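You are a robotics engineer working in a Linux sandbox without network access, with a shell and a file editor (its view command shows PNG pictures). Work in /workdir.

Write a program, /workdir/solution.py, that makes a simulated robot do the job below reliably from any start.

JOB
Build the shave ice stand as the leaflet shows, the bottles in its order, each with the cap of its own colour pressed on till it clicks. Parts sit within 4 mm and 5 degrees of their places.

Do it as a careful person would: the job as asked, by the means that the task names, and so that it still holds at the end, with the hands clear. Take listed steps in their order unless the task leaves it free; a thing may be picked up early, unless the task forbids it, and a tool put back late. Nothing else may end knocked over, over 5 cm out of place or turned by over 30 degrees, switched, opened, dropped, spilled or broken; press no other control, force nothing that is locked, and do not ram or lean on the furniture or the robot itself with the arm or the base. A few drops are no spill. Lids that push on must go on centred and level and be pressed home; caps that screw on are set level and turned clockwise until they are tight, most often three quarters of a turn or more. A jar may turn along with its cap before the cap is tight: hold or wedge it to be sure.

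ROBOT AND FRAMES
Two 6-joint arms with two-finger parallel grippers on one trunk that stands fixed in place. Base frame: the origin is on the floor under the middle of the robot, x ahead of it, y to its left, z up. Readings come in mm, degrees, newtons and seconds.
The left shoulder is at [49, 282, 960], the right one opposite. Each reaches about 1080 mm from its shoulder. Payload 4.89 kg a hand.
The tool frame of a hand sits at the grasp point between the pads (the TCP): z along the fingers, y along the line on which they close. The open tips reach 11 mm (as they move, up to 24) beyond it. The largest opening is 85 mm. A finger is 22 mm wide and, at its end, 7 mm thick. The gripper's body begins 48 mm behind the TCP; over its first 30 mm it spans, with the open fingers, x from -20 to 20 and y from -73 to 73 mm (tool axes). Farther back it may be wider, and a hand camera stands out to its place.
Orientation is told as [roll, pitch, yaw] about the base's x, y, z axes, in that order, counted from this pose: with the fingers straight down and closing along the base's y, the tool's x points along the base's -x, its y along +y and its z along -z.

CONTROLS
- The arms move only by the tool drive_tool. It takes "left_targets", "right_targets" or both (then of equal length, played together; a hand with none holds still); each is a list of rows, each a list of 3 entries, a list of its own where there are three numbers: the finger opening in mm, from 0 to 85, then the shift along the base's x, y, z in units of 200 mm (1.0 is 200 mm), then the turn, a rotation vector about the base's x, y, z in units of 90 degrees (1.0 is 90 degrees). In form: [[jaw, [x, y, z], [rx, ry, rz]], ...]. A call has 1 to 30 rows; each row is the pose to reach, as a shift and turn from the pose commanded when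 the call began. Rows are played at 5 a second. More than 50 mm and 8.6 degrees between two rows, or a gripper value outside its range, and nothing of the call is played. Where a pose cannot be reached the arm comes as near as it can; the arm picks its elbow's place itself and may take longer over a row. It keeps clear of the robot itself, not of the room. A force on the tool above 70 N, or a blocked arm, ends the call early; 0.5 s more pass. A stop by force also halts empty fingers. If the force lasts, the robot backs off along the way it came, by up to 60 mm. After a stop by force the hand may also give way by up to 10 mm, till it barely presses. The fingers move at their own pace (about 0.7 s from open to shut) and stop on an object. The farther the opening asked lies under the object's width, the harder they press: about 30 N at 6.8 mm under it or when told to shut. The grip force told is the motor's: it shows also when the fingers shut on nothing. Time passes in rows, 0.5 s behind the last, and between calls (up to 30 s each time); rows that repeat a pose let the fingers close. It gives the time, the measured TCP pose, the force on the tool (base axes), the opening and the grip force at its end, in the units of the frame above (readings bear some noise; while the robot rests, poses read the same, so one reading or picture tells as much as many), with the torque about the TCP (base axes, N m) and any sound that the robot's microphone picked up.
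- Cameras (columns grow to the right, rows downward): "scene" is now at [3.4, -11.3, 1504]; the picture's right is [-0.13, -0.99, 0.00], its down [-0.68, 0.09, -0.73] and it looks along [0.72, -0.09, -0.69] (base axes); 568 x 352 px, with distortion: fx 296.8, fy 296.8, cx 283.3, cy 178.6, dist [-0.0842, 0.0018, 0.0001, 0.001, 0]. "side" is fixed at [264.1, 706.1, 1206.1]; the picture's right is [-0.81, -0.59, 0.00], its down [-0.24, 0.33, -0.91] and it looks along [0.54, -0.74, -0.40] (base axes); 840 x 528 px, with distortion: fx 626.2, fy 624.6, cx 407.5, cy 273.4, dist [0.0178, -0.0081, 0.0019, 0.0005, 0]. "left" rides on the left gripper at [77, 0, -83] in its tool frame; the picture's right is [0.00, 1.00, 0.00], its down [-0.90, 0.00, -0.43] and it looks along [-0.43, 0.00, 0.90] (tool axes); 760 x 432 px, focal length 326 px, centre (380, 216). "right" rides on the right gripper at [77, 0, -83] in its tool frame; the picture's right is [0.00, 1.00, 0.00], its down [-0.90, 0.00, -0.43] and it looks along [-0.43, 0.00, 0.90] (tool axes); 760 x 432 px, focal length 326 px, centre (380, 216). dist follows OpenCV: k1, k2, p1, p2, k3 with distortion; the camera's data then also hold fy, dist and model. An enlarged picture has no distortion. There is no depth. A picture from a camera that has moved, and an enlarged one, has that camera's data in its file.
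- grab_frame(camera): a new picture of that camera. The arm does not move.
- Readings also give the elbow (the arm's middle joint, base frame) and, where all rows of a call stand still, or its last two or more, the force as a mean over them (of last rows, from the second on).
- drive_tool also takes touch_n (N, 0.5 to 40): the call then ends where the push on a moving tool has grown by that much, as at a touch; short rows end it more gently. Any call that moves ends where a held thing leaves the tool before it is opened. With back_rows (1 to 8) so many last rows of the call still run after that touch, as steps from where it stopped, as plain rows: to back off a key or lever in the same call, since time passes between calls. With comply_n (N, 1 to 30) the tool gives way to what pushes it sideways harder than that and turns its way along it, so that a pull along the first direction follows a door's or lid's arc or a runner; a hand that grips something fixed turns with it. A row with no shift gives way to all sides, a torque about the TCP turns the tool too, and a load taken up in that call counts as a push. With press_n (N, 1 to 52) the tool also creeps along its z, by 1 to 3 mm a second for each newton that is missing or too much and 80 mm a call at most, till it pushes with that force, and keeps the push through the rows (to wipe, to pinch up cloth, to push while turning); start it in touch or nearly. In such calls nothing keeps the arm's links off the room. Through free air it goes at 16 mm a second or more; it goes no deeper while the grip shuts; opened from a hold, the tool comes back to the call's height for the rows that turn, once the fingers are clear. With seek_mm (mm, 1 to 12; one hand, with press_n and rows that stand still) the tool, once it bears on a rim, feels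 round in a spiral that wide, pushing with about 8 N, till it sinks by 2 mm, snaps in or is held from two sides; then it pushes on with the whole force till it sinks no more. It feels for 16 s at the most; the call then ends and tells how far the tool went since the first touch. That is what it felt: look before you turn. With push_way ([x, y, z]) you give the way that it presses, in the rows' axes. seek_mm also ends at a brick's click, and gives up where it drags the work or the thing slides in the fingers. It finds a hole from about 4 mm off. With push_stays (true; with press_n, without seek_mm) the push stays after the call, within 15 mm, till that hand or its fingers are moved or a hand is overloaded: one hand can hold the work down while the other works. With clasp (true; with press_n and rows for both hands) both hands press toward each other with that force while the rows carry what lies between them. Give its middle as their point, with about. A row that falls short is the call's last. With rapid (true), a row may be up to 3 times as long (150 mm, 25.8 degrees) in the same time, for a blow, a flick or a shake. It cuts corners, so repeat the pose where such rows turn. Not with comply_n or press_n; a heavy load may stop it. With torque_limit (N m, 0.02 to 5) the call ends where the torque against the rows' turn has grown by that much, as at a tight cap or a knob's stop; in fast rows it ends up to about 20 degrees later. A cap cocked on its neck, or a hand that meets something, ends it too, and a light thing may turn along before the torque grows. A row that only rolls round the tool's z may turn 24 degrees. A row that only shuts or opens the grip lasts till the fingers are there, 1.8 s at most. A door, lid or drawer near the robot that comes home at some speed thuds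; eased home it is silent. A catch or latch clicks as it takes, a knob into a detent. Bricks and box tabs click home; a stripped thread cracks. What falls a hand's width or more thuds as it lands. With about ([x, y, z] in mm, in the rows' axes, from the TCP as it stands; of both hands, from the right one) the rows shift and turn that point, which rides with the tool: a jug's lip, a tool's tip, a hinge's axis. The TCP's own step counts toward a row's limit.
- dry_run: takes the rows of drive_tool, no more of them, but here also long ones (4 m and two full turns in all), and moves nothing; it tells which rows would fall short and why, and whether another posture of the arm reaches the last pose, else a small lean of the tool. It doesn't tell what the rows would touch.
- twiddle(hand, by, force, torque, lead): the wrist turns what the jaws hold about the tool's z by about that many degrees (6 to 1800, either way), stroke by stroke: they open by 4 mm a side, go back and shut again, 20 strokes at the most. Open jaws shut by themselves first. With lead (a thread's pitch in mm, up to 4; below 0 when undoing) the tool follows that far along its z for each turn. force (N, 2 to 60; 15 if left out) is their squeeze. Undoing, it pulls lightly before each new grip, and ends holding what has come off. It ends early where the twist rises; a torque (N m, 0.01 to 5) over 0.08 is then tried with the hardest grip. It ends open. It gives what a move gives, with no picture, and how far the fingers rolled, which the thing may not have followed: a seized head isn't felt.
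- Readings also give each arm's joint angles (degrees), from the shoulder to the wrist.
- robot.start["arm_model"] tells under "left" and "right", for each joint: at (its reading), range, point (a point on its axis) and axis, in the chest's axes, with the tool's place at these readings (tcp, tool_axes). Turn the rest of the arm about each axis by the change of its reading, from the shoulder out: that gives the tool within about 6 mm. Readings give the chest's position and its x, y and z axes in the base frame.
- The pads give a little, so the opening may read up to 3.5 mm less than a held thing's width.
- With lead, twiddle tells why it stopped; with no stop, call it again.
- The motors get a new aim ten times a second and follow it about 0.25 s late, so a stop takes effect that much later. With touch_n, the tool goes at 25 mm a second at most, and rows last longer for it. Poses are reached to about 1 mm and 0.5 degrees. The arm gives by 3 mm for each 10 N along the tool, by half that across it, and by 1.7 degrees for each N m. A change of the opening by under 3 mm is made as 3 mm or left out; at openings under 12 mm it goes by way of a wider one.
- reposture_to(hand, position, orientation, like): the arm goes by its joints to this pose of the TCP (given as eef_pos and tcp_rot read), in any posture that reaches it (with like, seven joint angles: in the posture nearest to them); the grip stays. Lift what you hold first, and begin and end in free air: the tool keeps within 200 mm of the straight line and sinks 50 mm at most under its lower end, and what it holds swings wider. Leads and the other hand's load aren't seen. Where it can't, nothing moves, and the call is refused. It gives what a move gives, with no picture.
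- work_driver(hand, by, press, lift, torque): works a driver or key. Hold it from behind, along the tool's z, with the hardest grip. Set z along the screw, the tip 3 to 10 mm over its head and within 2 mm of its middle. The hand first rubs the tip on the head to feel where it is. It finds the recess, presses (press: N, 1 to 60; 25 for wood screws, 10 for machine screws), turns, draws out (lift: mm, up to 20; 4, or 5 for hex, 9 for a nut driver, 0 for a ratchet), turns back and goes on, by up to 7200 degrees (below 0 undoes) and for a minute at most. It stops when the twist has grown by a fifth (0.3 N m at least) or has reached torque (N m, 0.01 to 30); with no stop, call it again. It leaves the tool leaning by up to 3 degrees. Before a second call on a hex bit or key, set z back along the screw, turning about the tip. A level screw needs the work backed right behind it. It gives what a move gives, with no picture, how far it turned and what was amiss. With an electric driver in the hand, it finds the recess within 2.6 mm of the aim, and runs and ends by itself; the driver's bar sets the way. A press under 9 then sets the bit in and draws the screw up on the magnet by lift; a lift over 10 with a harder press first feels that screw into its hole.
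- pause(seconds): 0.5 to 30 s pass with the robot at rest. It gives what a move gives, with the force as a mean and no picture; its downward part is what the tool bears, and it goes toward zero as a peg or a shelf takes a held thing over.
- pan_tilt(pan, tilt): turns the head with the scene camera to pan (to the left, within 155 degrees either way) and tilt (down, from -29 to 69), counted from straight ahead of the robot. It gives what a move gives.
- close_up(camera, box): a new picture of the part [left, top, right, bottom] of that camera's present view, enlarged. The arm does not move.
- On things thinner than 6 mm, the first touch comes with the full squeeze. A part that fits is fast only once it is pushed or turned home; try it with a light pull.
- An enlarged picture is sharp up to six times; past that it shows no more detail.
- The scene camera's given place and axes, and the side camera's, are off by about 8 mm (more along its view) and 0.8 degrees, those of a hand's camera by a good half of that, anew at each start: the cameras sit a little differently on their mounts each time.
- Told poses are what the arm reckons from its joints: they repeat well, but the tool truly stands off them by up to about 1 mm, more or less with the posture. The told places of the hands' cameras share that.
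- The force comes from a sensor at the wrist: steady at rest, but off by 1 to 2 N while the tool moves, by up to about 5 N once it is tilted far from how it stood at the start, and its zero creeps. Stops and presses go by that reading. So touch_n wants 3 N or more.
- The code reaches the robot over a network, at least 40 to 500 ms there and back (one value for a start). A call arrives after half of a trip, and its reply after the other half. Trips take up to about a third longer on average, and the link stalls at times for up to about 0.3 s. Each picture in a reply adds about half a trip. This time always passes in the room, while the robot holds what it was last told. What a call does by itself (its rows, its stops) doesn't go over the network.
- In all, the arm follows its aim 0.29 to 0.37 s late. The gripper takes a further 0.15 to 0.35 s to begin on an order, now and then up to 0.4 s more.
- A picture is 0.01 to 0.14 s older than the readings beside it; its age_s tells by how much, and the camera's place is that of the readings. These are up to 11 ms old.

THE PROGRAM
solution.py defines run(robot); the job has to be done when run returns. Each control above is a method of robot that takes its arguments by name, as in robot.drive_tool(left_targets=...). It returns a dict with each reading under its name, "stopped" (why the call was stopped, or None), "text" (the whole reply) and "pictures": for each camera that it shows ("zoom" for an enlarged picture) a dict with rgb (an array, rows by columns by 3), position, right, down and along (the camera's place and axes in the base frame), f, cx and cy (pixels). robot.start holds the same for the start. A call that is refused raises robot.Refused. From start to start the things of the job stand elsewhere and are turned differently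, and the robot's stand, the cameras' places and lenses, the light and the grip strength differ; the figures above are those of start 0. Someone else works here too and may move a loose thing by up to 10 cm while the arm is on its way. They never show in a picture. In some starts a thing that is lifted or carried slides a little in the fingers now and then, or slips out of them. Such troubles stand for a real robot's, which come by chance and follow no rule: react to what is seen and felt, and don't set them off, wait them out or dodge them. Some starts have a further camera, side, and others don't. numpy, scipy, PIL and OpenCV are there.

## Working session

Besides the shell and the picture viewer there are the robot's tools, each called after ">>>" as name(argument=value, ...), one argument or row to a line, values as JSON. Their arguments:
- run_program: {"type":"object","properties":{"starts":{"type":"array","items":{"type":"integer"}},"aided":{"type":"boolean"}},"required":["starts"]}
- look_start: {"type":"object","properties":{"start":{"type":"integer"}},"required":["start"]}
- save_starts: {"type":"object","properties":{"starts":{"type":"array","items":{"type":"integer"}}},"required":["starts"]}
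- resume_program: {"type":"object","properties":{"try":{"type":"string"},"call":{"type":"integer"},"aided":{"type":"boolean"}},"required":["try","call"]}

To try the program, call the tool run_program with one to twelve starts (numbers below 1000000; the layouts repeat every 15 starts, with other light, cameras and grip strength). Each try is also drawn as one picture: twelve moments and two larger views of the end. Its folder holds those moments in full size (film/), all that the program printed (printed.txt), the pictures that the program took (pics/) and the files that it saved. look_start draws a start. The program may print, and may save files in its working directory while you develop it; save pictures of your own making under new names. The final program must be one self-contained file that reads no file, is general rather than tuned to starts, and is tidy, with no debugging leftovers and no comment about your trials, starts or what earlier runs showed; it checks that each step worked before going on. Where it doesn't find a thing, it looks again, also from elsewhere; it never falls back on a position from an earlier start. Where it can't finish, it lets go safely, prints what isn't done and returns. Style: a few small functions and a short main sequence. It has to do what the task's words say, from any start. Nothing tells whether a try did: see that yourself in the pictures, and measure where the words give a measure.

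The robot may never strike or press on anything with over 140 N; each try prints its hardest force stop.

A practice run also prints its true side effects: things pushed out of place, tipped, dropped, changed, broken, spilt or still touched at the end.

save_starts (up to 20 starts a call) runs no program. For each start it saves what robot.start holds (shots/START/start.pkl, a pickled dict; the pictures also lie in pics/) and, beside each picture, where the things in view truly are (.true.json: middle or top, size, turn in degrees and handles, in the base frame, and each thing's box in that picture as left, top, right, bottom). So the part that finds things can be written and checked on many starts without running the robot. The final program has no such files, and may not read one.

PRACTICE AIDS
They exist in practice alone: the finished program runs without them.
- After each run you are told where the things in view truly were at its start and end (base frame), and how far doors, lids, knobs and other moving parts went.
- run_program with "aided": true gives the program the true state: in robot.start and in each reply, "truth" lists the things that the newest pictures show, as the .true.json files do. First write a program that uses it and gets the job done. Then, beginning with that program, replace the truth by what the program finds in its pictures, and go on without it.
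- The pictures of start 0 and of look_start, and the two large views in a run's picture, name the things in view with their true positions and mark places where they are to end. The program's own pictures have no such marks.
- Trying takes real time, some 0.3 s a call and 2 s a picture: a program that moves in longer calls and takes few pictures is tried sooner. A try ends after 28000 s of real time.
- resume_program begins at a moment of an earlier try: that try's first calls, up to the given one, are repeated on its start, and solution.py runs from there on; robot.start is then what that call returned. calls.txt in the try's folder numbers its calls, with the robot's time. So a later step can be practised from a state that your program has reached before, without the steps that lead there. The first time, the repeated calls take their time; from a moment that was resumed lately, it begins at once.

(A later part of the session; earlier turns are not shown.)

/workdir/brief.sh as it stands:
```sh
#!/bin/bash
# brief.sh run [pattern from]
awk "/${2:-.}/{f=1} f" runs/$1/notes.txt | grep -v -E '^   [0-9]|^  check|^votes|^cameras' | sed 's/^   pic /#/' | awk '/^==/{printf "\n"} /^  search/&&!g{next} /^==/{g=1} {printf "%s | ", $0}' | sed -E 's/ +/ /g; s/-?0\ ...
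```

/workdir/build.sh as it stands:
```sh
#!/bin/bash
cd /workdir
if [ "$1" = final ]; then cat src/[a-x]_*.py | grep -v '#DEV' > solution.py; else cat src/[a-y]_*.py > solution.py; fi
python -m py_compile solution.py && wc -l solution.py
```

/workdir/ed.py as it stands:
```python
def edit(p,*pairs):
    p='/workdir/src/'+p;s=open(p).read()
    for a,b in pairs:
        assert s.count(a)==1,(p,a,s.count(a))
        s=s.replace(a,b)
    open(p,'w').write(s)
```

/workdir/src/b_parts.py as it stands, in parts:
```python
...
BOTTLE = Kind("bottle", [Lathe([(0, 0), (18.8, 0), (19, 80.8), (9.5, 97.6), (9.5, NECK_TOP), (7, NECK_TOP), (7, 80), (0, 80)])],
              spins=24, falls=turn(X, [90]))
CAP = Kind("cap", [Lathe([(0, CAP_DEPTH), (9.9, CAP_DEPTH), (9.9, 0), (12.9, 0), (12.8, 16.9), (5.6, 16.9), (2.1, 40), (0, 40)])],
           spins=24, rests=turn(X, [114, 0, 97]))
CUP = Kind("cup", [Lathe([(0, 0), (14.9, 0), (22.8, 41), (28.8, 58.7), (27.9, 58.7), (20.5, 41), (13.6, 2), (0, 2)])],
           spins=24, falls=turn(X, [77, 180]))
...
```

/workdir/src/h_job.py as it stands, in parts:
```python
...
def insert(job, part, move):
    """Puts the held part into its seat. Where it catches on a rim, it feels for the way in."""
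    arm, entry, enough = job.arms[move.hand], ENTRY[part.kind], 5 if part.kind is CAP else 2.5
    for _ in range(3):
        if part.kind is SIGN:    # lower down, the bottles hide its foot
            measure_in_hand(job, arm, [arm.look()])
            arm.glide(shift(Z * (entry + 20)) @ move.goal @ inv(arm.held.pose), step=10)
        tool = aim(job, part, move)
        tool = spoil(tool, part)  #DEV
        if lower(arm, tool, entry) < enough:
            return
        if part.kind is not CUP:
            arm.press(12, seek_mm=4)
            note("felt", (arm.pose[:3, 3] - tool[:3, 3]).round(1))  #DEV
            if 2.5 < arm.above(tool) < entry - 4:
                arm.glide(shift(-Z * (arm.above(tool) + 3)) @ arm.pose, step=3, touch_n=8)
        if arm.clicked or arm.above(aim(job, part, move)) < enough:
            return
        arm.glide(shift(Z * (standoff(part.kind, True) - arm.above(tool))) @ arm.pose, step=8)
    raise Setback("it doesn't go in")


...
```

>>> run_program(
  starts=[200,201,202,203,204,205,206,207,208,209,210,211],
)

```text
start 200: the program ran to its end; ended at 1381 s after 455 calls; force stops 0; side effects: none; picture: runs/023_start200/film.png
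truly, at the start (base frame, mm): stand base middle [865.0, -100.0, 752.0], turned -90.0 degrees; five-hole rail middle [679.0, 67.0, 745.0], turned 85.0 degrees; three-hole rail middle [637.0, -417.0, 745.0], turned -88.0 degrees; surfboard sign middle [956.0, -377.0, 833.0], turned -89.0 degrees; stepped end block middle [814.0, -326.0, 769.0], turned -88.0 degrees; stepped end block middle [703.0, -204.0, 769.0], turned 0.0 degrees; cherry bottle middle [873.0, 422.0, 795.0], turned -50.0 degrees; mango bottle middle [783.0, 321.0, 795.0], turned -52.0 degrees; lemon bottle middle [856.0, 249.0, 795.0], turned 39.0 degrees; lime bottle middle [814.0, 123.0, 795.0], turned 90.0 degrees; coconut bottle middle [1086.0, 322.0, 795.0], turned 20.0 degrees; shave ice cup middle [813.0, -448.0, 770.0], turned -8.0 degrees; shave ice cup middle [906.0, -587.0, 770.0], turned 62.0 degrees; shave ice cup middle [1105.0, -517.0, 770.0], turned -67.0 degrees; nozzle cap middle [784.0, 186.0, 760.0], turned -167.0 degrees; nozzle cap middle [907.0, 135.0, 750.0], turned -29.0 degrees
truly, at the end (base frame, mm): stand base middle [865.0, -100.0, 752.0], turned -90.0 degrees; five-hole rail middle [888.0, -102.0, 807.0], turned 90.0 degrees; three-hole rail middle [813.0, -102.0, 782.0], turned 90.0 degrees; surfboard sign middle [939.0, -101.0, 850.0], turned -90.0 degrees; stepped end block middle [851.0, 59.0, 786.0], turned -90.0 degrees; stepped end block middle [850.0, -261.0, 786.0], turned -90.0 degrees; cherry bottle middle [889.0, 12.0, 812.0], turned -89.0 degrees; mango bottle middle [889.0, -44.0, 812.0], turned -78.0 degrees; lemon bottle middle [889.0, -102.0, 812.0], turned 12.0 degrees; lime bottle middle [889.0, -159.0, 812.0], turned 79.0 degrees; coconut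 bottle middle [888.0, -216.0, 812.0], turned -5.0 degrees; shave ice cup middle [814.0, -12.0, 787.0], turned 38.0 degrees; shave ice cup middle [814.0, -101.0, 787.0], turned 95.0 degrees; shave ice cup middle [811.0, -192.0, 787.0], turned -46.0 degrees; nozzle cap middle [889.0, 12.0, 876.0], turned -170.0 degrees; nozzle cap middle [889.0, -44.0, 876.0], turned -155.0 degrees
blue bottle: it doesn't go in
The stand is built.

start 201: the program ran to its end; ended at 1198 s after 445 calls; force stops 0; side effects: none; picture: runs/023_start201/film.png
truly, at the start (base frame, mm): stand base middle [860.0, -101.0, 752.0], turned -90.0 degrees; five-hole rail middle [670.0, 245.0, 745.0], turned 79.0 degrees; three-hole rail middle [676.0, -257.0, 745.0], turned -98.0 degrees; surfboard sign middle [966.0, -388.0, 833.0], turned -77.0 degrees; stepped end block middle [815.0, -326.0, 769.0], turned -97.0 degrees; stepped end block middle [842.0, -385.0, 769.0], turned -95.0 degrees; cherry bottle middle [839.0, 257.0, 795.0], turned 1.0 degrees; mango bottle middle [1017.0, 38.0, 795.0], turned 57.0 degrees; lemon bottle middle [844.0, 148.0, 795.0], turned 170.0 degrees; lime bottle middle [1043.0, 249.0, 795.0], turned -146.0 degrees; coconut bottle middle [947.0, 247.0, 795.0], turned 131.0 degrees; shave ice cup middle [699.0, -553.0, 770.0], turned 170.0 degrees; shave ice cup middle [937.0, -525.0, 770.0], turned -98.0 degrees; shave ice cup middle [1105.0, -361.0, 770.0], turned -123.0 degrees; nozzle cap middle [711.0, 11.0, 750.0], turned 122.0 degrees; nozzle cap middle [909.0, 125.0, 750.0], turned -64.0 degrees
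truly, at the end (base frame, mm): stand base middle [860.0, -101.0, 752.0], turned -91.0 degrees; five-hole rail middle [882.0, -100.0, 807.0], turned 89.0 degrees; three-hole rail middle [807.0, -100.0, 782.0], turned -91.0 degrees; surfboard sign middle [933.0, -102.0, 850.0], turned -91.0 degrees; stepped end block middle [846.0, 59.0, 786.0], turned -90.0 degrees; stepped end block middle [843.0, -261.0, 786.0], turned -91.0 degrees; cherry bottle middle [884.0, 13.0, 812.0], turned -12.0 degrees; mango bottle middle [884.0, -44.0, 812.0], turned 62.0 degrees; lemon bottle middle [883.0, -100.0, 812.0], turned 146.0 degrees; lime bottle middle [880.0, -158.0, 812.0], turned -175.0 degrees; coconut bottle middle [880.0, -215.0, 812.0], turned 99.0 degrees; shave ice cup middle [809.0, -10.0, 787.0], turned -136.0 degrees; shave ice cup middle [806.0, -189.0, 787.0], turned -79.0 degrees; shave ice cup middle [805.0, -100.0, 787.0], turned -123.0 degrees; nozzle cap middle [884.0, 13.0, 876.0], turned 140.0 degrees; nozzle cap middle [884.0, -44.0, 876.0], turned -176.0 degrees
brown sign: it slipped out of the fingers
The stand is built.

start 202: the program ran to its end; ended at 1308 s after 484 calls; force stops 0; side effects: none; picture: runs/023_start202/film.png
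truly, at the start (base frame, mm): stand base middle [856.0, -103.0, 752.0], turned -90.0 degrees; five-hole rail middle [685.0, 100.0, 745.0], turned -89.0 degrees; three-hole rail middle [665.0, -322.0, 745.0], turned -91.0 degrees; surfboard sign middle [1012.0, -384.0, 833.0], turned -63.0 degrees; stepped end block middle [829.0, -333.0, 769.0], turned -96.0 degrees; stepped end block middle [741.0, -581.0, 769.0], turned 62.0 degrees; cherry bottle middle [827.0, 242.0, 795.0], turned -1.0 degrees; mango bottle middle [741.0, 341.0, 795.0], turned 60.0 degrees; lemon bottle middle [757.0, 201.0, 795.0], turned -176.0 degrees; lime bottle middle [848.0, 168.0, 795.0], turned -110.0 degrees; coconut bottle middle [941.0, 188.0, 795.0], turned 83.0 degrees; shave ice cup middle [762.0, -409.0, 770.0], turned -19.0 degrees; shave ice cup middle [869.0, -521.0, 770.0], turned -11.0 degrees; shave ice cup middle [1096.0, -539.0, 770.0], turned -120.0 degrees; nozzle cap middle [937.0, 255.0, 750.0], turned -6.0 degrees; nozzle cap middle [767.0, 396.0, 750.0], turned -151.0 degrees
truly, at the end (base frame, mm): stand base middle [856.0, -103.0, 752.0], turned -90.0 degrees; five-hole rail middle [879.0, -102.0, 807.0], turned 90.0 degrees; three-hole rail middle [805.0, -104.0, 782.0], turned 90.0 degrees; surfboard sign middle [931.0, -103.0, 850.0], turned -90.0 degrees; stepped end block middle [841.0, 57.0, 786.0], turned -90.0 degrees; stepped end block middle [842.0, -263.0, 786.0], turned -90.0 degrees; cherry bottle middle [879.0, 11.0, 812.0], turned -3.0 degrees; mango bottle middle [879.0, -46.0, 812.0], turned 28.0 degrees; lemon bottle middle [880.0, -102.0, 812.0], turned 179.0 degrees; lime bottle middle [878.0, -160.0, 812.0], turned -106.0 degrees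; coconut bottle middle [881.0, -218.0, 812.0], turned 58.0 degrees; shave ice cup middle [805.0, -14.0, 787.0], turned 25.0 degrees; shave ice cup middle [806.0, -194.0, 787.0], turned 13.0 degrees; shave ice cup middle [804.0, -104.0, 787.0], turned -91.0 degrees; nozzle cap middle [879.0, 11.0, 876.0], turned 137.0 degrees; nozzle cap middle [879.0, -46.0, 876.0], turned -177.0 degrees
brown three-hole rail: it slipped out of the fingers
brown three-hole rail: it slipped out of the fingers
yellow cap: stopped in row 5 (right hand): the held thing left the tool; the commanded pose is now the measured one
yellow cap: the grip missed
The stand is built.

start 203: the program ran to its end; ended at 981 s after 357 calls; force stops 0; side effects: none; picture: runs/023_start203/film.png
truly, at the start (base frame, mm): stand base middle [844.0, -82.0, 752.0], turned -88.0 degrees; five-hole rail middle [690.0, 94.0, 745.0], turned -89.0 degrees; three-hole rail middle [650.0, -297.0, 745.0], turned -90.0 degrees; surfboard sign middle [922.0, -394.0, 833.0], turned -84.0 degrees; stepped end block middle [813.0, -338.0, 769.0], turned -94.0 degrees; stepped end block middle [788.0, -440.0, 769.0], turned 72.0 degrees; cherry bottle middle [957.0, 246.0, 795.0], turned 106.0 degrees; mango bottle middle [1017.0, 91.0, 795.0], turned 26.0 degrees; lemon bottle middle [930.0, 316.0, 795.0], turned 173.0 degrees; lime bottle middle [1041.0, 199.0, 795.0], turned -68.0 degrees; coconut bottle middle [914.0, 166.0, 795.0], turned 57.0 degrees; shave ice cup middle [680.0, -530.0, 770.0], turned -34.0 degrees; shave ice cup middle [962.0, -586.0, 770.0], turned 2.0 degrees; shave ice cup middle [1073.0, -483.0, 770.0], turned -81.0 degrees; nozzle cap middle [920.0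, 391.0, 750.0], turned -168.0 degrees; nozzle cap middle [802.0, 379.0, 750.0], turned 85.0 degrees
truly, at the end (base frame, mm): stand base middle [843.0, -86.0, 752.0], turned -88.0 degrees; five-hole rail middle [865.0, -85.0, 807.0], turned -88.0 degrees; three-hole rail middle [790.0, -87.0, 782.0], turned 92.0 degrees; surfboard sign middle [916.0, -83.0, 850.0], turned -88.0 degrees; stepped end block middle [822.0, 74.0, 786.0], turned -88.0 degrees; stepped end block middle [833.0, -246.0, 786.0], turned -88.0 degrees; cherry bottle middle [861.0, 29.0, 812.0], turned 85.0 degrees; mango bottle middle [863.0, -28.0, 812.0], turned -33.0 degrees; lemon bottle middle [866.0, -84.0, 812.0], turned -179.0 degrees; lime bottle middle [867.0, -142.0, 812.0], turned -104.0 degrees; coconut bottle middle [868.0, -198.0, 812.0], turned 29.0 degrees; shave ice cup middle [788.0, 3.0, 787.0], turned 15.0 degrees; shave ice cup middle [794.0, -177.0, 787.0], turned 31.0 degrees; shave ice cup middle [788.0, -88.0, 787.0], turned -77.0 degrees; nozzle cap middle [861.0, 29.0, 876.0], turned 108.0 degrees; nozzle cap middle [863.0, -28.0, 876.0], turned 158.0 degrees
The stand is built.

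start 204: the program ran to its end; ended at 1010 s after 384 calls; force stops 0; side effects: none; picture: runs/023_start204/film.png
truly, at the start (base frame, mm): stand base middle [862.0, -88.0, 752.0], turned 88.0 degrees; five-hole rail middle [663.0, 152.0, 745.0], turned 91.0 degrees; three-hole rail middle [698.0, -244.0, 745.0], turned -97.0 degrees; surfboard sign middle [966.0, -386.0, 833.0], turned -81.0 degrees; stepped end block middle [869.0, -598.0, 769.0], turned 42.0 degrees; stepped end block middle [830.0, -408.0, 769.0], turned 84.0 degrees; cherry bottle middle [907.0, 397.0, 795.0], turned 52.0 degrees; mango bottle middle [818.0, 245.0, 795.0], turned -160.0 degrees; lemon bottle middle [796.0, 404.0, 795.0], turned 123.0 degrees; lime bottle middle [926.0, 214.0, 795.0], turned -73.0 degrees; coconut bottle middle [817.0, 162.0, 795.0], turned 178.0 degrees; shave ice cup middle [1116.0, -366.0, 770.0], turned 87.0 degrees; shave ice cup middle [691.0, -605.0, 770.0], turned -94.0 degrees; shave ice cup middle [1050.0, -497.0, 770.0], turned -170.0 degrees; nozzle cap middle [1089.0, 209.0, 750.0], turned -11.0 degrees; nozzle cap middle [741.0, 151.0, 750.0], turned 169.0 degrees
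truly, at the end (base frame, mm): stand base middle [862.0, -88.0, 752.0], turned 88.0 degrees; five-hole rail middle [840.0, -87.0, 807.0], turned 88.0 degrees; three-hole rail middle [913.0, -89.0, 782.0], turned -92.0 degrees; surfboard sign middle [788.0, -86.0, 850.0], turned -92.0 degrees; stepped end block middle [882.0, 71.0, 786.0], turned 88.0 degrees; stepped end block middle [871.0, -248.0, 786.0], turned 88.0 degrees; cherry bottle middle [838.0, -200.0, 812.0], turned 10.0 degrees; mango bottle middle [839.0, -143.0, 812.0], turned 144.0 degrees; lemon bottle middle [841.0, -87.0, 812.0], turned 98.0 degrees; lime bottle middle [843.0, -31.0, 812.0], turned -125.0 degrees; coconut bottle middle [843.0, 27.0, 812.0], turned -161.0 degrees; shave ice cup middle [914.0, 0.0, 787.0], turned -107.0 degrees; shave ice cup middle [911.0, -179.0, 787.0], turned 86.0 degrees; shave ice cup middle [912.0, -88.0, 787.0], turned 179.0 degrees; nozzle cap middle [838.0, -200.0, 876.0], turned -176.0 degrees; nozzle cap middle [839.0, -143.0, 876.0], turned -176.0 degrees
The stand is built.

start 205: the program ran to its end; ended at 1331 s after 477 calls; force stops 0; side effects: none; picture: runs/023_start205/film.png
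truly, at the start (base frame, mm): stand base middle [847.0, -17.0, 752.0], turned -88.0 degrees; five-hole rail middle [685.0, 150.0, 745.0], turned -89.0 degrees; three-hole rail middle [672.0, -322.0, 745.0], turned -86.0 degrees; surfboard sign middle [975.0, -358.0, 833.0], turned -82.0 degrees; stepped end block middle [824.0, -251.0, 769.0], turned -71.0 degrees; stepped end block middle [1112.0, -399.0, 769.0], turned 18.0 degrees; cherry bottle middle [851.0, 295.0, 795.0], turned -43.0 degrees; mango bottle middle [967.0, 313.0, 795.0], turned 87.0 degrees; lemon bottle middle [814.0, 223.0, 795.0], turned 52.0 degrees; lime bottle middle [968.0, 233.0, 795.0], turned 33.0 degrees; coconut bottle middle [886.0, 215.0, 795.0], turned -167.0 degrees; shave ice cup middle [784.0, -335.0, 770.0], turned 106.0 degrees; shave ice cup middle [832.0, -513.0, 770.0], turned 122.0 degrees; shave ice cup middle [894.0, -414.0, 770.0], turned -75.0 degrees; nozzle cap middle [712.0, 394.0, 750.0], turned 37.0 degrees; nozzle cap middle [783.0, 297.0, 750.0], turned 46.0 degrees
truly, at the end (base frame, mm): stand base middle [846.0, -19.0, 752.0], turned -90.0 degrees; five-hole rail middle [868.0, -19.0, 807.0], turned -91.0 degrees; three-hole rail middle [793.0, -18.0, 782.0], turned 89.0 degrees; surfboard sign middle [920.0, -19.0, 850.0], turned -91.0 degrees; stepped end block middle [832.0, 142.0, 786.0], turned -90.0 degrees; stepped end block middle [830.0, -179.0, 786.0], turned -90.0 degrees; cherry bottle middle [869.0, 95.0, 812.0], turned -28.0 degrees; mango bottle middle [869.0, 38.0, 812.0], turned 55.0 degrees; lemon bottle middle [869.0, -19.0, 812.0], turned 1.0 degrees; lime bottle middle [868.0, -76.0, 812.0], turned -36.0 degrees; coconut bottle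 middle [867.0, -133.0, 812.0], turned -150.0 degrees; shave ice cup middle [793.0, -107.0, 787.0], turned 162.0 degrees; shave ice cup middle [794.0, 72.0, 787.0], turned 165.0 degrees; shave ice cup middle [794.0, -18.0, 787.0], turned -35.0 degrees; nozzle cap middle [869.0, 95.0, 876.0], turned 121.0 degrees; nozzle cap middle [869.0, 38.0, 876.0], turned 156.0 degrees
brown three-hole rail: it slipped out of the fingers
blue cap: it slipped out of the fingers
blue cap: it slipped out of the fingers
The stand is built.

start 206: the program ran to its end; ended at 977 s after 381 calls; force stops 0; side effects: none; picture: runs/023_start206/film.png
truly, at the start (base frame, mm): stand base middle [865.0, -100.0, 752.0], turned -90.0 degrees; five-hole rail middle [683.0, 273.0, 745.0], turned 78.0 degrees; three-hole rail middle [656.0, -251.0, 745.0], turned -91.0 degrees; surfboard sign middle [945.0, -363.0, 833.0], turned -81.0 degrees; stepped end block middle [816.0, -335.0, 769.0], turned 89.0 degrees; stepped end block middle [833.0, -377.0, 769.0], turned -93.0 degrees; cherry bottle middle [1073.0, 195.0, 795.0], turned 3.0 degrees; mango bottle middle [933.0, 229.0, 795.0], turned 85.0 degrees; lemon bottle middle [958.0, 309.0, 795.0], turned 0.0 degrees; lime bottle middle [861.0, 146.0, 795.0], turned 58.0 degrees; coconut bottle middle [1034.0, 322.0, 795.0], turned 102.0 degrees; shave ice cup middle [723.0, -523.0, 770.0], turned 0.0 degrees; shave ice cup middle [892.0, -490.0, 770.0], turned 116.0 degrees; shave ice cup middle [1065.0, -391.0, 770.0], turned -3.0 degrees; nozzle cap middle [792.0, 233.0, 750.0], turned -76.0 degrees; nozzle cap middle [849.0, 286.0, 750.0], turned -30.0 degrees
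truly, at the end (base frame, mm): stand base middle [865.0, -100.0, 752.0], turned -90.0 degrees; five-hole rail middle [888.0, -100.0, 807.0], turned 90.0 degrees; three-hole rail middle [814.0, -100.0, 782.0], turned -90.0 degrees; surfboard sign middle [939.0, -100.0, 850.0], turned -90.0 degrees; stepped end block middle [850.0, 60.0, 786.0], turned -90.0 degrees; stepped end block middle [850.0, -260.0, 786.0], turned -90.0 degrees; cherry bottle middle [887.0, 15.0, 812.0], turned -29.0 degrees; mango bottle middle [888.0, -42.0, 812.0], turned 36.0 degrees; lemon bottle middle [887.0, -100.0, 812.0], turned -53.0 degrees; lime bottle middle [887.0, -156.0, 812.0], turned 43.0 degrees; coconut bottle middle [887.0, -214.0, 812.0], turned 63.0 degrees; shave ice cup middle [813.0, -190.0, 787.0], turned 20.0 degrees; shave ice cup middle [814.0, -10.0, 787.0], turned 156.0 degrees; shave ice cup middle [814.0, -100.0, 787.0], turned -97.0 degrees; nozzle cap middle [887.0, 15.0, 876.0], turned 141.0 degrees; nozzle cap middle [888.0, -42.0, 876.0], turned 141.0 degrees
pink cup: no free way
The stand is built.

start 207: the program ran to its end; ended at 1017 s after 358 calls; force stops 0; side effects: none; picture: runs/023_start207/film.png
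truly, at the start (base frame, mm): stand base middle [865.0, -100.0, 752.0], turned -90.0 degrees; five-hole rail middle [715.0, 110.0, 745.0], turned -92.0 degrees; three-hole rail middle [650.0, -267.0, 745.0], turned -91.0 degrees; surfboard sign middle [945.0, -365.0, 833.0], turned -87.0 degrees; stepped end block middle [828.0, -317.0, 769.0], turned 83.0 degrees; stepped end block middle [765.0, -420.0, 769.0], turned -156.0 degrees; cherry bottle middle [938.0, 318.0, 795.0], turned -100.0 degrees; mango bottle middle [1028.0, 240.0, 795.0], turned 147.0 degrees; lemon bottle middle [1077.0, 319.0, 795.0], turned 49.0 degrees; lime bottle middle [865.0, 223.0, 795.0], turned -11.0 degrees; coconut bottle middle [852.0, 412.0, 795.0], turned -12.0 degrees; shave ice cup middle [876.0, -529.0, 770.0], turned -116.0 degrees; shave ice cup middle [666.0, -580.0, 770.0], turned -109.0 degrees; shave ice cup middle [969.0, -527.0, 770.0], turned -25.0 degrees; nozzle cap middle [712.0, -106.0, 750.0], turned 123.0 degrees; nozzle cap middle [920.0, 118.0, 750.0], turned -170.0 degrees
truly, at the end (base frame, mm): stand base middle [860.0, -104.0, 752.0], turned -91.0 degrees; five-hole rail middle [882.0, -104.0, 807.0], turned -90.0 degrees; three-hole rail middle [808.0, -103.0, 782.0], turned -91.0 degrees; surfboard sign middle [934.0, -105.0, 850.0], turned -91.0 degrees; stepped end block middle [846.0, 56.0, 786.0], turned -91.0 degrees; stepped end block middle [843.0, -264.0, 786.0], turned -91.0 degrees; cherry bottle middle [883.0, 10.0, 812.0], turned -122.0 degrees; mango bottle middle [883.0, -47.0, 812.0], turned 101.0 degrees; lemon bottle middle [882.0, -103.0, 812.0], turned 11.0 degrees; lime bottle middle [882.0, -160.0, 812.0], turned -31.0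 degrees; coconut bottle middle [881.0, -217.0, 812.0], turned -57.0 degrees; shave ice cup middle [808.0, -103.0, 787.0], turned -73.0 degrees; shave ice cup middle [809.0, -13.0, 787.0], turned -52.0 degrees; shave ice cup middle [806.0, -194.0, 787.0], turned -10.0 degrees; nozzle cap middle [883.0, 10.0, 876.0], turned -175.0 degrees; nozzle cap middle [883.0, -47.0, 876.0], turned 170.0 degrees
The stand is built.

start 208: the program ran to its end; ended at 877 s after 332 calls; force stops 0; side effects: none; picture: runs/023_start208/film.png
truly, at the start (base frame, mm): stand base middle [891.0, -101.0, 752.0], turned -88.0 degrees; five-hole rail middle [701.0, 107.0, 745.0], turned -88.0 degrees; three-hole rail middle [657.0, -275.0, 745.0], turned -98.0 degrees; surfboard sign middle [949.0, -397.0, 833.0], turned -99.0 degrees; stepped end block middle [752.0, -302.0, 769.0], turned -7.0 degrees; stepped end block middle [859.0, -435.0, 769.0], turned 144.0 degrees; cherry bottle middle [1098.0, 245.0, 795.0], turned 55.0 degrees; mango bottle middle [966.0, 366.0, 795.0], turned 66.0 degrees; lemon bottle middle [885.0, 295.0, 795.0], turned -84.0 degrees; lime bottle middle [879.0, 132.0, 795.0], turned -180.0 degrees; coconut bottle middle [975.0, 245.0, 795.0], turned 141.0 degrees; shave ice cup middle [715.0, -521.0, 770.0], turned 63.0 degrees; shave ice cup middle [908.0, -624.0, 770.0], turned 153.0 degrees; shave ice cup middle [1098.0, -446.0, 770.0], turned -65.0 degrees; nozzle cap middle [810.0, 142.0, 750.0], turned 172.0 degrees; nozzle cap middle [819.0, 297.0, 750.0], turned -113.0 degrees
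truly, at the end (base frame, mm): stand base middle [891.0, -101.0, 752.0], turned -88.0 degrees; five-hole rail middle [912.0, -101.0, 807.0], turned -88.0 degrees; three-hole rail middle [839.0, -102.0, 782.0], turned -88.0 degrees; surfboard sign middle [965.0, -99.0, 850.0], turned -88.0 degrees; stepped end block middle [871.0, 59.0, 786.0], turned -89.0 degrees; stepped end block middle [880.0, -261.0, 786.0], turned -88.0 degrees; cherry bottle middle [909.0, 14.0, 812.0], turned 36.0 degrees; mango bottle middle [911.0, -43.0, 812.0], turned 22.0 degrees; lemon bottle middle [912.0, -100.0, 812.0], turned -109.0 degrees; lime bottle middle [914.0, -157.0, 812.0], turned 158.0 degrees; coconut bottle middle [915.0, -214.0, 812.0], turned 124.0 degrees; shave ice cup middle [841.0, -192.0, 787.0], turned 89.0 degrees; shave ice cup middle [834.0, -12.0, 787.0], turned -165.0 degrees; shave ice cup middle [839.0, -101.0, 787.0], turned -76.0 degrees; nozzle cap middle [909.0, 14.0, 876.0], turned 89.0 degrees; nozzle cap middle [911.0, -43.0, 876.0], turned 158.0 degrees
The stand is built.

start 209: the program ran to its end; ended at 1024 s after 376 calls; force stops 0; side effects: none; picture: runs/023_start209/film.png
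truly, at the start (base frame, mm): stand base middle [879.0, -38.0, 752.0], turned -94.0 degrees; five-hole rail middle [683.0, 193.0, 745.0], turned -89.0 degrees; three-hole rail middle [686.0, -219.0, 745.0], turned -87.0 degrees; surfboard sign middle [996.0, -348.0, 833.0], turned -105.0 degrees; stepped end block middle [617.0, -289.0, 769.0], turned -1.0 degrees; stepped end block middle [806.0, -326.0, 769.0], turned -75.0 degrees; cherry bottle middle [893.0, 342.0, 795.0], turned -127.0 degrees; mango bottle middle [855.0, 267.0, 795.0], turned -97.0 degrees; lemon bottle middle [657.0, 420.0, 795.0], turned -149.0 degrees; lime bottle middle [939.0, 209.0, 795.0], turned 33.0 degrees; coconut bottle middle [758.0, 365.0, 795.0], turned -167.0 degrees; shave ice cup middle [741.0, -469.0, 770.0], turned 26.0 degrees; shave ice cup middle [831.0, -519.0, 770.0], turned 175.0 degrees; shave ice cup middle [935.0, -483.0, 770.0], turned -22.0 degrees; nozzle cap middle [859.0, 202.0, 750.0], turned 151.0 degrees; nozzle cap middle [914.0, 276.0, 750.0], turned 165.0 degrees
truly, at the end (base frame, mm): stand base middle [876.0, -41.0, 752.0], turned -95.0 degrees; five-hole rail middle [899.0, -42.0, 807.0], turned -96.0 degrees; three-hole rail middle [824.0, -35.0, 782.0], turned -96.0 degrees; surfboard sign middle [950.0, -48.0, 850.0], turned -96.0 degrees; stepped end block middle [846.0, -198.0, 786.0], turned -95.0 degrees; stepped end block middle [877.0, 120.0, 786.0], turned -95.0 degrees; cherry bottle middle [910.0, 72.0, 812.0], turned -170.0 degrees; mango bottle middle [904.0, 14.0, 812.0], turned -162.0 degrees; lemon bottle middle [898.0, -42.0, 812.0], turned 178.0 degrees; lime bottle middle [892.0, -99.0, 812.0], turned 14.0 degrees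; coconut bottle middle [888.0, -156.0, 812.0], turned 167.0 degrees; shave ice cup middle [833.0, 55.0, 787.0], turned 63.0 degrees; shave ice cup middle [825.0, -35.0, 787.0], turned -140.0 degrees; shave ice cup middle [815.0, -126.0, 787.0], turned 10.0 degrees; nozzle cap middle [910.0, 72.0, 876.0], turned 151.0 degrees; nozzle cap middle [904.0, 14.0, 876.0], turned 146.0 degrees
pink cup: it slipped out of the fingers
The stand is built.

start 210: the program ran to its end; ended at 961 s after 360 calls; force stops 0; side effects: none; picture: runs/023_start210/film.png
truly, at the start (base frame, mm): stand base middle [865.0, -100.0, 752.0], turned -90.0 degrees; five-hole rail middle [675.0, 109.0, 745.0], turned -87.0 degrees; three-hole rail middle [680.0, -300.0, 745.0], turned -91.0 degrees; surfboard sign middle [902.0, -405.0, 833.0], turned -53.0 degrees; stepped end block middle [626.0, -214.0, 769.0], turned 0.0 degrees; stepped end block middle [767.0, -366.0, 769.0], turned -160.0 degrees; cherry bottle middle [1084.0, 167.0, 795.0], turned 1.0 degrees; mango bottle middle [919.0, 154.0, 795.0], turned -41.0 degrees; lemon bottle middle [1039.0, 249.0, 795.0], turned 147.0 degrees; lime bottle middle [776.0, 327.0, 795.0], turned -98.0 degrees; coconut bottle middle [969.0, 376.0, 795.0], turned -73.0 degrees; shave ice cup middle [738.0, -557.0, 770.0], turned 23.0 degrees; shave ice cup middle [891.0, -550.0, 770.0], turned 109.0 degrees; shave ice cup middle [1124.0, -378.0, 770.0], turned -76.0 degrees; nozzle cap middle [842.0, 193.0, 750.0], turned 178.0 degrees; nozzle cap middle [759.0, 149.0, 750.0], turned 93.0 degrees
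truly, at the end (base frame, mm): stand base middle [861.0, -100.0, 752.0], turned -91.0 degrees; five-hole rail middle [884.0, -99.0, 807.0], turned -91.0 degrees; three-hole rail middle [809.0, -99.0, 782.0], turned 89.0 degrees; surfboard sign middle [934.0, -100.0, 850.0], turned -91.0 degrees; stepped end block middle [848.0, 60.0, 786.0], turned -90.0 degrees; stepped end block middle [844.0, -260.0, 786.0], turned -91.0 degrees; cherry bottle middle [885.0, 13.0, 812.0], turned -48.0 degrees; mango bottle middle [884.0, -43.0, 812.0], turned -57.0 degrees; lemon bottle middle [884.0, -99.0, 812.0], turned 108.0 degrees; lime bottle middle [882.0, -156.0, 812.0], turned -116.0 degrees; coconut bottle middle [881.0, -213.0, 812.0], turned -113.0 degrees; shave ice cup middle [807.0, -190.0, 787.0], turned 56.0 degrees; shave ice cup middle [809.0, -99.0, 787.0], turned 157.0 degrees; shave ice cup middle [812.0, -10.0, 787.0], turned -95.0 degrees; nozzle cap middle [885.0, 13.0, 876.0], turned 95.0 degrees; nozzle cap middle [884.0, -43.0, 876.0], turned 159.0 degrees
The stand is built.

start 211: the program ran to its end; ended at 1001 s after 366 calls; force stops 0; side effects: none; picture: runs/023_start211/film.png
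truly, at the start (base frame, mm): stand base middle [865.0, -100.0, 752.0], turned -90.0 degrees; five-hole rail middle [674.0, 102.0, 745.0], turned -94.0 degrees; three-hole rail middle [671.0, -285.0, 745.0], turned -94.0 degrees; surfboard sign middle [945.0, -380.0, 833.0], turned -69.0 degrees; stepped end block middle [745.0, -406.0, 769.0], turned -5.0 degrees; stepped end block middle [1055.0, -401.0, 769.0], turned 49.0 degrees; cherry bottle middle [709.0, 341.0, 795.0], turned 63.0 degrees; mango bottle middle [830.0, 276.0, 795.0], turned -153.0 degrees; lemon bottle middle [776.0, 421.0, 795.0], turned 133.0 degrees; lime bottle middle [826.0, 123.0, 795.0], turned 68.0 degrees; coconut bottle middle [922.0, 191.0, 795.0], turned -45.0 degrees; shave ice cup middle [707.0, -539.0, 770.0], turned 102.0 degrees; shave ice cup middle [812.0, -475.0, 770.0], turned -103.0 degrees; shave ice cup middle [1010.0, -578.0, 770.0], turned 36.0 degrees; nozzle cap middle [1071.0, 273.0, 750.0], turned 71.0 degrees; nozzle cap middle [898.0, 124.0, 750.0], turned 137.0 degrees
truly, at the end (base frame, mm): stand base middle [865.0, -100.0, 752.0], turned -90.0 degrees; five-hole rail middle [888.0, -100.0, 807.0], turned -90.0 degrees; three-hole rail middle [813.0, -100.0, 782.0], turned -90.0 degrees; surfboard sign middle [939.0, -100.0, 850.0], turned -90.0 degrees; stepped end block middle [850.0, 60.0, 786.0], turned -90.0 degrees; stepped end block middle [850.0, -260.0, 786.0], turned -90.0 degrees; cherry bottle middle [888.0, 13.0, 812.0], turned 30.0 degrees; mango bottle middle [887.0, -43.0, 812.0], turned 156.0 degrees; lemon bottle middle [888.0, -101.0, 812.0], turned 100.0 degrees; lime bottle middle [887.0, -157.0, 812.0], turned 79.0 degrees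; coconut bottle middle [888.0, -215.0, 812.0], turned -74.0 degrees; shave ice cup middle [813.0, -10.0, 787.0], turned 149.0 degrees; shave ice cup middle [812.0, -101.0, 787.0], turned -69.0 degrees; shave ice cup middle [813.0, -190.0, 787.0], turned 64.0 degrees; nozzle cap middle [888.0, 13.0, 876.0], turned 158.0 degrees; nozzle cap middle [887.0, -43.0, 876.0], turned 157.0 degrees
The stand is built.
```

```bash
cd /workdir; cat chk.py | head -30; for s in 200 201 202 203 204 205 206 207 208 209 210 211; do echo "$s clicks $(grep -c 'clicked$' runs/023_start$s/notes.txt) $(grep -E 'hardest|force stop' runs/023_start$s/printed.txt)"; done; ./brief.sh 023_start200 '^== blue bottle' 900 | head -3; ./brief.sh 023_start202 '^== yellow cap' 520 | grep 'yellow cap'; ./brief.sh 023_start206 '^== pink cup' 420 | head -6
```

```text
# reads the end lists pasted in runs/*/truth if any; else summarises notes
import sys,glob,re
for d in sorted(glob.glob(f'/workdir/runs/{sys.argv[1]}_start*'),key=lambda d:int(d.split('start')[1])):
    L=open(d+'/notes.txt').read().split('\n');head='';out=[];n=0
    for l in L:
        if l.startswith('=='):head=' '.join(l.split()[1:]);n+=1
        if l.startswith('!!'):out.append(f'[{head}] {l[3:60]}')
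        if l.startswith('gone?'):out.append(l[:30])
        if l.startswith('felt'):out.append('felt '+head.split()[1])
        if 'leant' in l or 'thud' in l:out.append('**'+l[-90:])
    t=[m for l in L if (m:=re.search(r't=(\S+)',l))][-1][1]
    print(d[14:],t,n,'moves',sum(l.startswith('  check teal') for l in L),'reviews:',' | '.join(out))
200 clicks 5 
201 clicks 5 
202 clicks 5 
203 clicks 5 
204 clicks 5 
205 clicks 5 
206 clicks 5 
207 clicks 5 
208 clicks 5 
209 clicks 5 
210 clicks 5 
211 clicks 5 

== blue bottle left 19 0.8 seat 40.0 40.0 | confirm 0.93 [0.4 -0.1 0 0 0 0] | #134 | in hand 0 0.92 [-2.3 1.5 -1.6 -0.6 -0.2 0.5] | #139 | host 0.85 [1. -0.7 0 0 0 0] | #139 | short by [-0.3 -0.4 2.9] | felt [-0.6 0 2.9] | in hand 0 0.9 [-0.2 -0.9 0 0.4 -0.2 -0.3] | #145 | host 0.66 [0.7 -1.7 0 0 0 -0.2] | #145 | in hand 0 0.92 [0.2 0.2 0.3 -0.1 -0.2 0.1] | #147 | host 0.88 [0.5 0 0 0 0 -0.1] | #147 | short by [-0.1 -0.1 2.5] | felt [-1. 0.3 2.4] | in hand 0 0.91 [0.2 -0.8 -0.4 0.3 0.5 -0.3] | #152 | host 0.72 [0.3 -0.8 0 0 0 0] | #152 | in hand 0 0.93 [0 0.7 0.3 -0.2 -0.3 0.2] | #154 | host 0.9 [0.4 0.5 0 0 0 -0.1] | #154 | short by [-0.2 0.3 2.6] | felt [-0.6 0.7 2.5] | in hand 0 0.9 [0.3 -0.6 -0.2 0.2 0.4 -0.1] | #160 | host 0.73 [-0.3 -0.6 0 0 0 0] | #160 | !! it doesn't go in | search blue bottle 0.87 (([1091., 324., 795.]), ([-0., 0., 1.])) False | #169 | #171 | #173 | #175 | #177 
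== blue bottle left 19 0.8 seat 40.0 40.0 | confirm 0.8 [-1.1 -1. 0 0 0 0] | #192 | in hand 15 0.79 [0.9 0 1.1 0.1 0.7 0.1] | #197 | host 0.83 [0.5 -0.6 0 0 0 0] | #197 | short by [0 -0.2 3.6] | felt [-0.8 -0.3 2.7] | in hand 15 0.76 [-1.4 0 -1. 0.2 -0.8 0.1] | #203 | host 0.85 [-0.4 -0.3 0 0 0 0] | #203 | after 0.74 [-0.4 0.3 1.4] [0.3 -0.7 0] | #206 | 
== yellow cap right 26 0.0 seat 44.0 70.0 | confirm 0.88 [-1. 0.3 0 0 0 0] | #264 | !! stopped in row 5 (right hand): the held thing left the tool; the commanded pose is now the measured one | search yellow cap 0.9 (([680., 120., 760]), ([0., -0., 1.])) False | #278 | #280 | #282 | #284 | #286 | #290 | #292 | #294 | #296 | #298 | 
== yellow cap right 26 0.3 seat 10.0 10.0 | confirm 0.87 [-0.5 0.1 0 0 0 0] | #301 | !! the grip missed | search yellow cap 0.88 (([647., 48., 760]), ([0., 0., 1.])) False | #308 | #310 | #312 | #314 | #316 | #320 | #322 | #324 | #326 | #328 | 
== yellow cap right 26 0.3 seat 0.0 0.0 | confirm 0.85 [-0.1 0.1 0 0 0 0] | #331 | in hand 0 0.89 [0.1 0.2 0.1 0.3 0.1 0] | #336 | host 0.9 [0 0.5 0 0 0 0.1] | #336 | short by [0 0.4 1.1] | after 0.78 [-0.1 0 1.8] [0.2 0.1 0] | #342 | 
== yellow cap right 26 0.0 seat 0.0 0.0 | short by [0.1 0.2 0.9] | after 0.9 [-0.3 0.2 0.6] [-0.2 0 0] clicked | #349 | 

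== pink cup right 57.5 0.0 seat 0.0 0.0 | confirm 0.78 [-0.9 0 0 0 0 0] | #255 | in hand 15 0.77 [-1. 0.5 0.1 -0.1 -0.1 0] | #260 | host 0.81 [0.1 0 0 0 0 0] | #260 | short by [-0.2 -0.4 0.1] | after 0.82 [-0.9 -0.5 2.2] [-0.2 -1.2 0] | #266 | 
== pink cup right 57.5 0.0 seat 10.0 10.0 | confirm 0.76 [0.3 0 0 0 0 0] | #268 | in hand 15 0.74 [-0.3 0.9 0.9 -0.3 -0.1 0.1] | #273 | host 0.77 [-0.6 -0.3 0 0 0 0] | #273 | short by [0.4 -0.1 -0.2] | after 0.76 [-0.1 -0.1 1.2] [0.6 -0.9 0] | #279 | 
== pink cup right 57.5 0.0 seat 60.0 60.0 | way out [-5.3 -2.6 69.8] False | !! no free way | #282 | #284 | #286 | #288 | #290 | #294 | #296 | #298 | #300 | #302 | 
== pink cup right 57.5 0.5 seat 40.0 40.0 | confirm 0.78 [0.5 -0.4 0 0 0 0] | #305 | in hand 15 0.79 [-0.2 0 0.4 -0.2 -0.3 -0.2] | #311 | host 0.86 [-0.3 -0.7 0 0 0 0.1] | #311 | short by [0.6 0.1 0.3] | after 0.82 [-0.2 0.4 4.5] [-0.1 -0.4 0] | #317 | #320 | #322 | #324 | #326 | #328 | #332 | #334 | #336 | #338 | #340 | 
== brown sign right 11.8 0.5 seat 50.0 50.0 | confirm 0.91 [-0.1 0.1 0 0 0 -0.3] | #343 | in hand 0 0.93 [0.9 0.4 -1.6 0 1.1 0] | #348 | host 0.89 [-0.4 0.2 0 0 0 0] | #350 | short by [-0.3 0.5 6.3] | felt [-1.9 -0.7 -0.3] | host 0.84 [-0.3 0.2 0 0 0 0] | #354 | after 0.59 [0.3 -0.4 -1.] [-0.1 2.3 -0.5] | #357 | #360 | #362 | #364 | #366 | #368 | #372 | #374 | #376 | #378 | #380 | 
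```

```bash
cd /workdir && cat > e1.py <<'E'
from ed import edit
edit('h_job.py',('5 if part.kind is CAP else 2.5','5 if part.kind in (BOTTLE, CAP, CUP) else 2.5'))
E
PYTHONPATH=. python e1.py; ./build.sh; python chk.py 023 | cut -c1-330; ls runs/023_start200/film; python - <<'E'
import cv2,numpy as np,glob
ims=[]
for s in range(200,212):
    f=sorted(glob.glob(f'/workdir/runs/023_start{s}/pics/*.png'),key=lambda x:int(x.split('/')[-1].split('_')[0]))
    im=cv2.imread(f[-2]);cv2.putText(im,str(s),(10,40),0,1.2,(0,255,255),3);ims.append(cv2.resize(im,None,fx=.5,fy=.5,interpolation=cv2.INTER_AREA))
cv2.imwrite('/workdir/v/a.png',np.vstack([np.hstack(ims[k:k+4]) for k in (0,4,8)]))
E
```

```text
1856 solution.py
023_start200 1381/2386 27 moves 3 reviews: felt bottle | felt bottle | felt bottle | [blue bottle left 19 0.8 seat 40.0 40.0] it doesn't go in | felt bottle
023_start201 1198/1955 28 moves 3 reviews: felt bottle | **8 0.3] w3.8/4 g0  stopped in row 21 (right hand): the held thing left the tool heard: thud | [brown sign right 11.8 0.0 stop 15.0 90.0] it slipped out of the fingers
023_start202 1308/2083 28 moves 5 reviews: [brown three-hole rail right 54 0.2 seat 0.0 0.0] it slipped out of the fingers | [brown three-hole rail right 54 0.2 seat 3.0 0.0] it slipped out of the fingers | [yellow cap right 26 0.0 seat 44.0 70.0] stopped in row 5 (right hand): the held thing left the to | [yellow cap right 26 0
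023_start203 981/1713 24 moves 1 reviews: felt end | felt end | felt cap
023_start204 1010/1838 27 moves 1 reviews: 
023_start205 1331/2182 30 moves 4 reviews: felt end | **0.3] w46.0/46 g0  stopped in row 11 (right hand): the held thing left the tool heard: thud | [brown three-hole rail right 54 0.2 seat 0.0 0.0] it slipped out of the fingers | [blue cap left 26 0.3 seat 54.0 60.0] it slipped out of the fingers | [blue cap right 26 0.3 seat 4
023_start206 977/1633 24 moves 3 reviews: [pink cup right 57.5 0.0 seat 60.0 60.0] no free way | felt sign
023_start207 1017/1799 25 moves 1 reviews: felt end | felt three-hole
023_start208 877/1529 23 moves 1 reviews: felt sign
023_start209 1024/1763 25 moves 2 reviews: felt end | felt three-hole | [pink cup right 57.5 0.0 seat 0.0 0.0] it slipped out of the fingers
023_start210 961/1684 25 moves 1 reviews: felt end
023_start211 1001/1728 25 moves 1 reviews: 
00_0s.png
01_45s.png
02_105s.png
03_150s.png
04_219s.png
05_310s.png
06_385s.png
07_556s.png
08_770s.png
09_1062s.png
10_1183s.png
11_1381s.png
```

View /workdir/v/a.png

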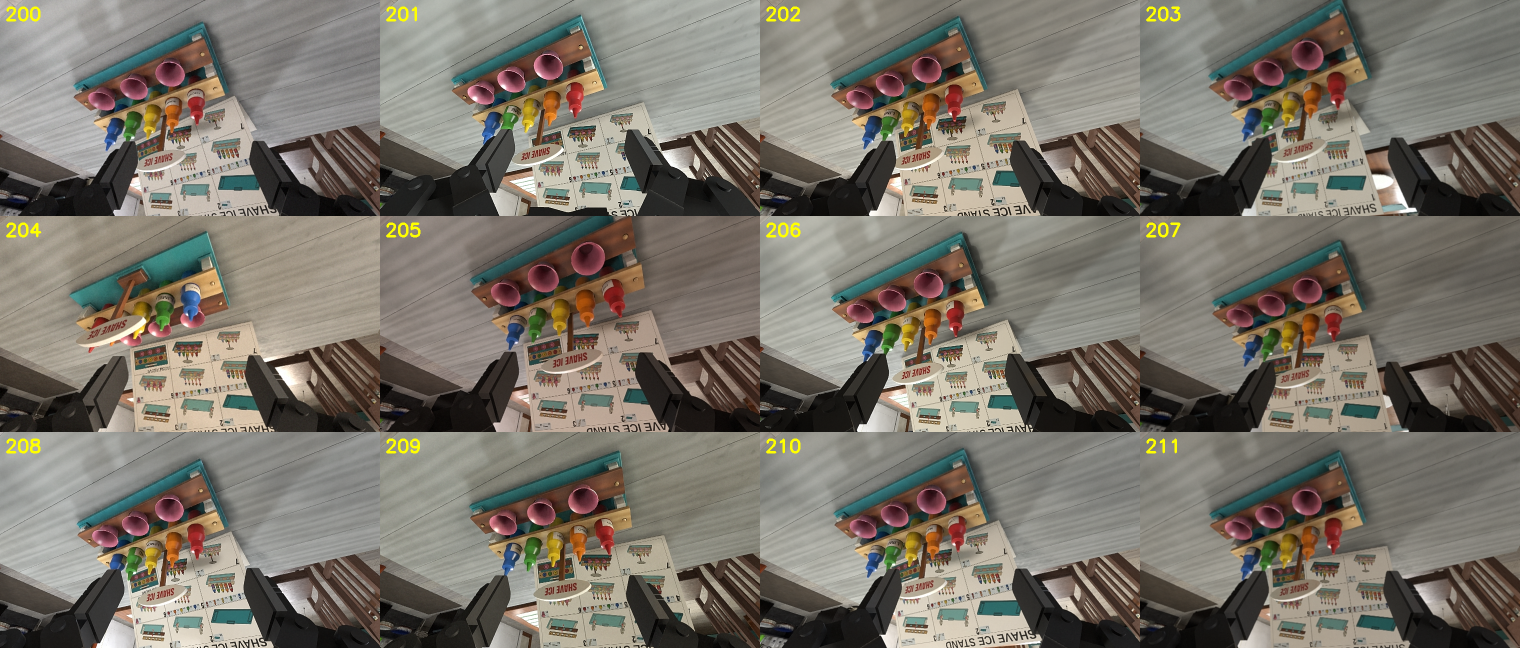

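```bash
cd /workdir && ./brief.sh 023_start201 '^== brown sign' 470 | grep -E 'sign' ; grep -n -B12 -A3 'slipped' runs/023_start201/notes.txt | cut -c1-200 | tail -18
```

```text
== brown sign right 11.8 0.0 stop 40.0 40.0 | confirm 0.99 [1.1 0.3 0 0 0 0] | #299 | in hand 0 0.97 [-0.1 -0.5 2.1 -0.1 -1.3 0] | #304 | #304 | short by [0.6 0.4 -1.1] | confirm 0.98 [-0.6 1.8 0 0 0 -0.7] | #309 | 
== brown sign right 11.8 0.5 seat 50.0 50.0 | confirm 0.98 [0.3 -0.1 0 0 0 0.2] | #324 | in hand 0 0.97 [3. -0.6 0.1 0 1.2 -0.1] | #329 | host 0.91 [0.2 -0.4 0 0 0 0] | #331 | short by [-0.8 0 1.7] | after 0.19 [-0.1 -1.1 -0.6] [1.2 0.1 -0.1] | #337 | search brown sign 0.88 (([1013., -117., 793.]), ([1. , -0.2, 0.2])) False | #340 | #342 | #344 | #346 | #348 | #352 | #354 | #356 | #358 | #360 | 
== brown sign right 11.8 0.0 stop 15.0 90.0 | confirm 0.87 [-0.6 1.5 0 0 0 -0.6] | #363 | !! it slipped out of the fingers | search brown sign 0.94 (([753., -539., 749.]), ([0.8, -0.6, -0.1])) False | #373 | #375 | #377 | #379 | #381 | #385 | #387 | #389 | #391 | #393 | 
== brown sign right 11.8 1.5 stop 33.0 60.0 | confirm 0.97 [-0.5 0.3 0 0 0 0] | #396 | in hand 0 0.91 [-0.2 -0.4 0.2 -0.2 0.1 0.1] | #401 | #401 | short by [-0.3 -0.3 0.1] | confirm 0.73 [2. 0.1 0 0 0 0.5] | #406 | 
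== brown sign right 11.8 0.5 seat 50.0 50.0 | confirm 0.97 [-0.9 0 0 0 0 -0.4] | #408 | in hand 0 0.91 [0.3 -0.3 0.8 0 -0.2 0.1] | #413 | host 0.91 [0.1 -0.1 0 0 0 -0.1] | #415 | short by [-0.2 0.1 -0.2] | after 0.56 [0.4 0 -0.1] [0 1.9 -0.3] | #421 | #424 | #426 | #428 | #430 | #432 | #436 | #438 | #440 | #442 | #444 | 
548-   pic 358
549-   pic 360
550-== brown sign right 11.8 0.0 stop 15.0 90.0
551-   361 t=982/1672 l [ 400.1  559.9 1101.1] F[0.8 0.  1.5] w84.8/85 g0   
552-   362 t=988/1679 r [ 978.2 -118.3  887.3] F[ 0.1 -0.2  0.4] w24.0/24 g0   
553-confirm 0.87 [-0.6  1.5 -0.   0.  -0.  -0.6]
554-   pic 363
555-   364 t=994/1685 r [ 989.1 -113.   793.5] F[-0.1 -0.1  0.1] w24.0/24 g0 [6]  
556-   365 t=995/1687 r [ 989.2 -113.   793.7] F[-0.9  0.1  1.5] w11.5/4 g19   
557-   366 t=997/1690 r [ 989.2 -113.1  821.1] F[ 0.3  0.3 -0.7] w11.5/4 g19   
558-   367 t=1004/1702 r [ 753.7 -604.4 1084.3] F[0.  0.8 0.3] w3.8/4 g0  stopped in row 21 (right hand): the held thing left the tool heard: thud
559-   368 t=1005/1704 r [ 753.8 -604.4 1084.4] F[0.1 0.6 0.3] w3.8/4 g0   
560:!! it slipped out of the fingers
561-   369 t=1006/1705 r [ 753.7 -604.4 1084.4] F[0.3 0.3 0.1] w24.0/24 g0   
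562-   370 t=1008/1707 r [ 744.9 -600.9 1153.9] F[ 0.   1.1 -0.2] w24.0/24 g0   
563-   371 t=1014/1712 r [ 620.7 -329.3 1110.6] F[ 0.2 -0.5 -0.2] w24.0/24 g0   
```

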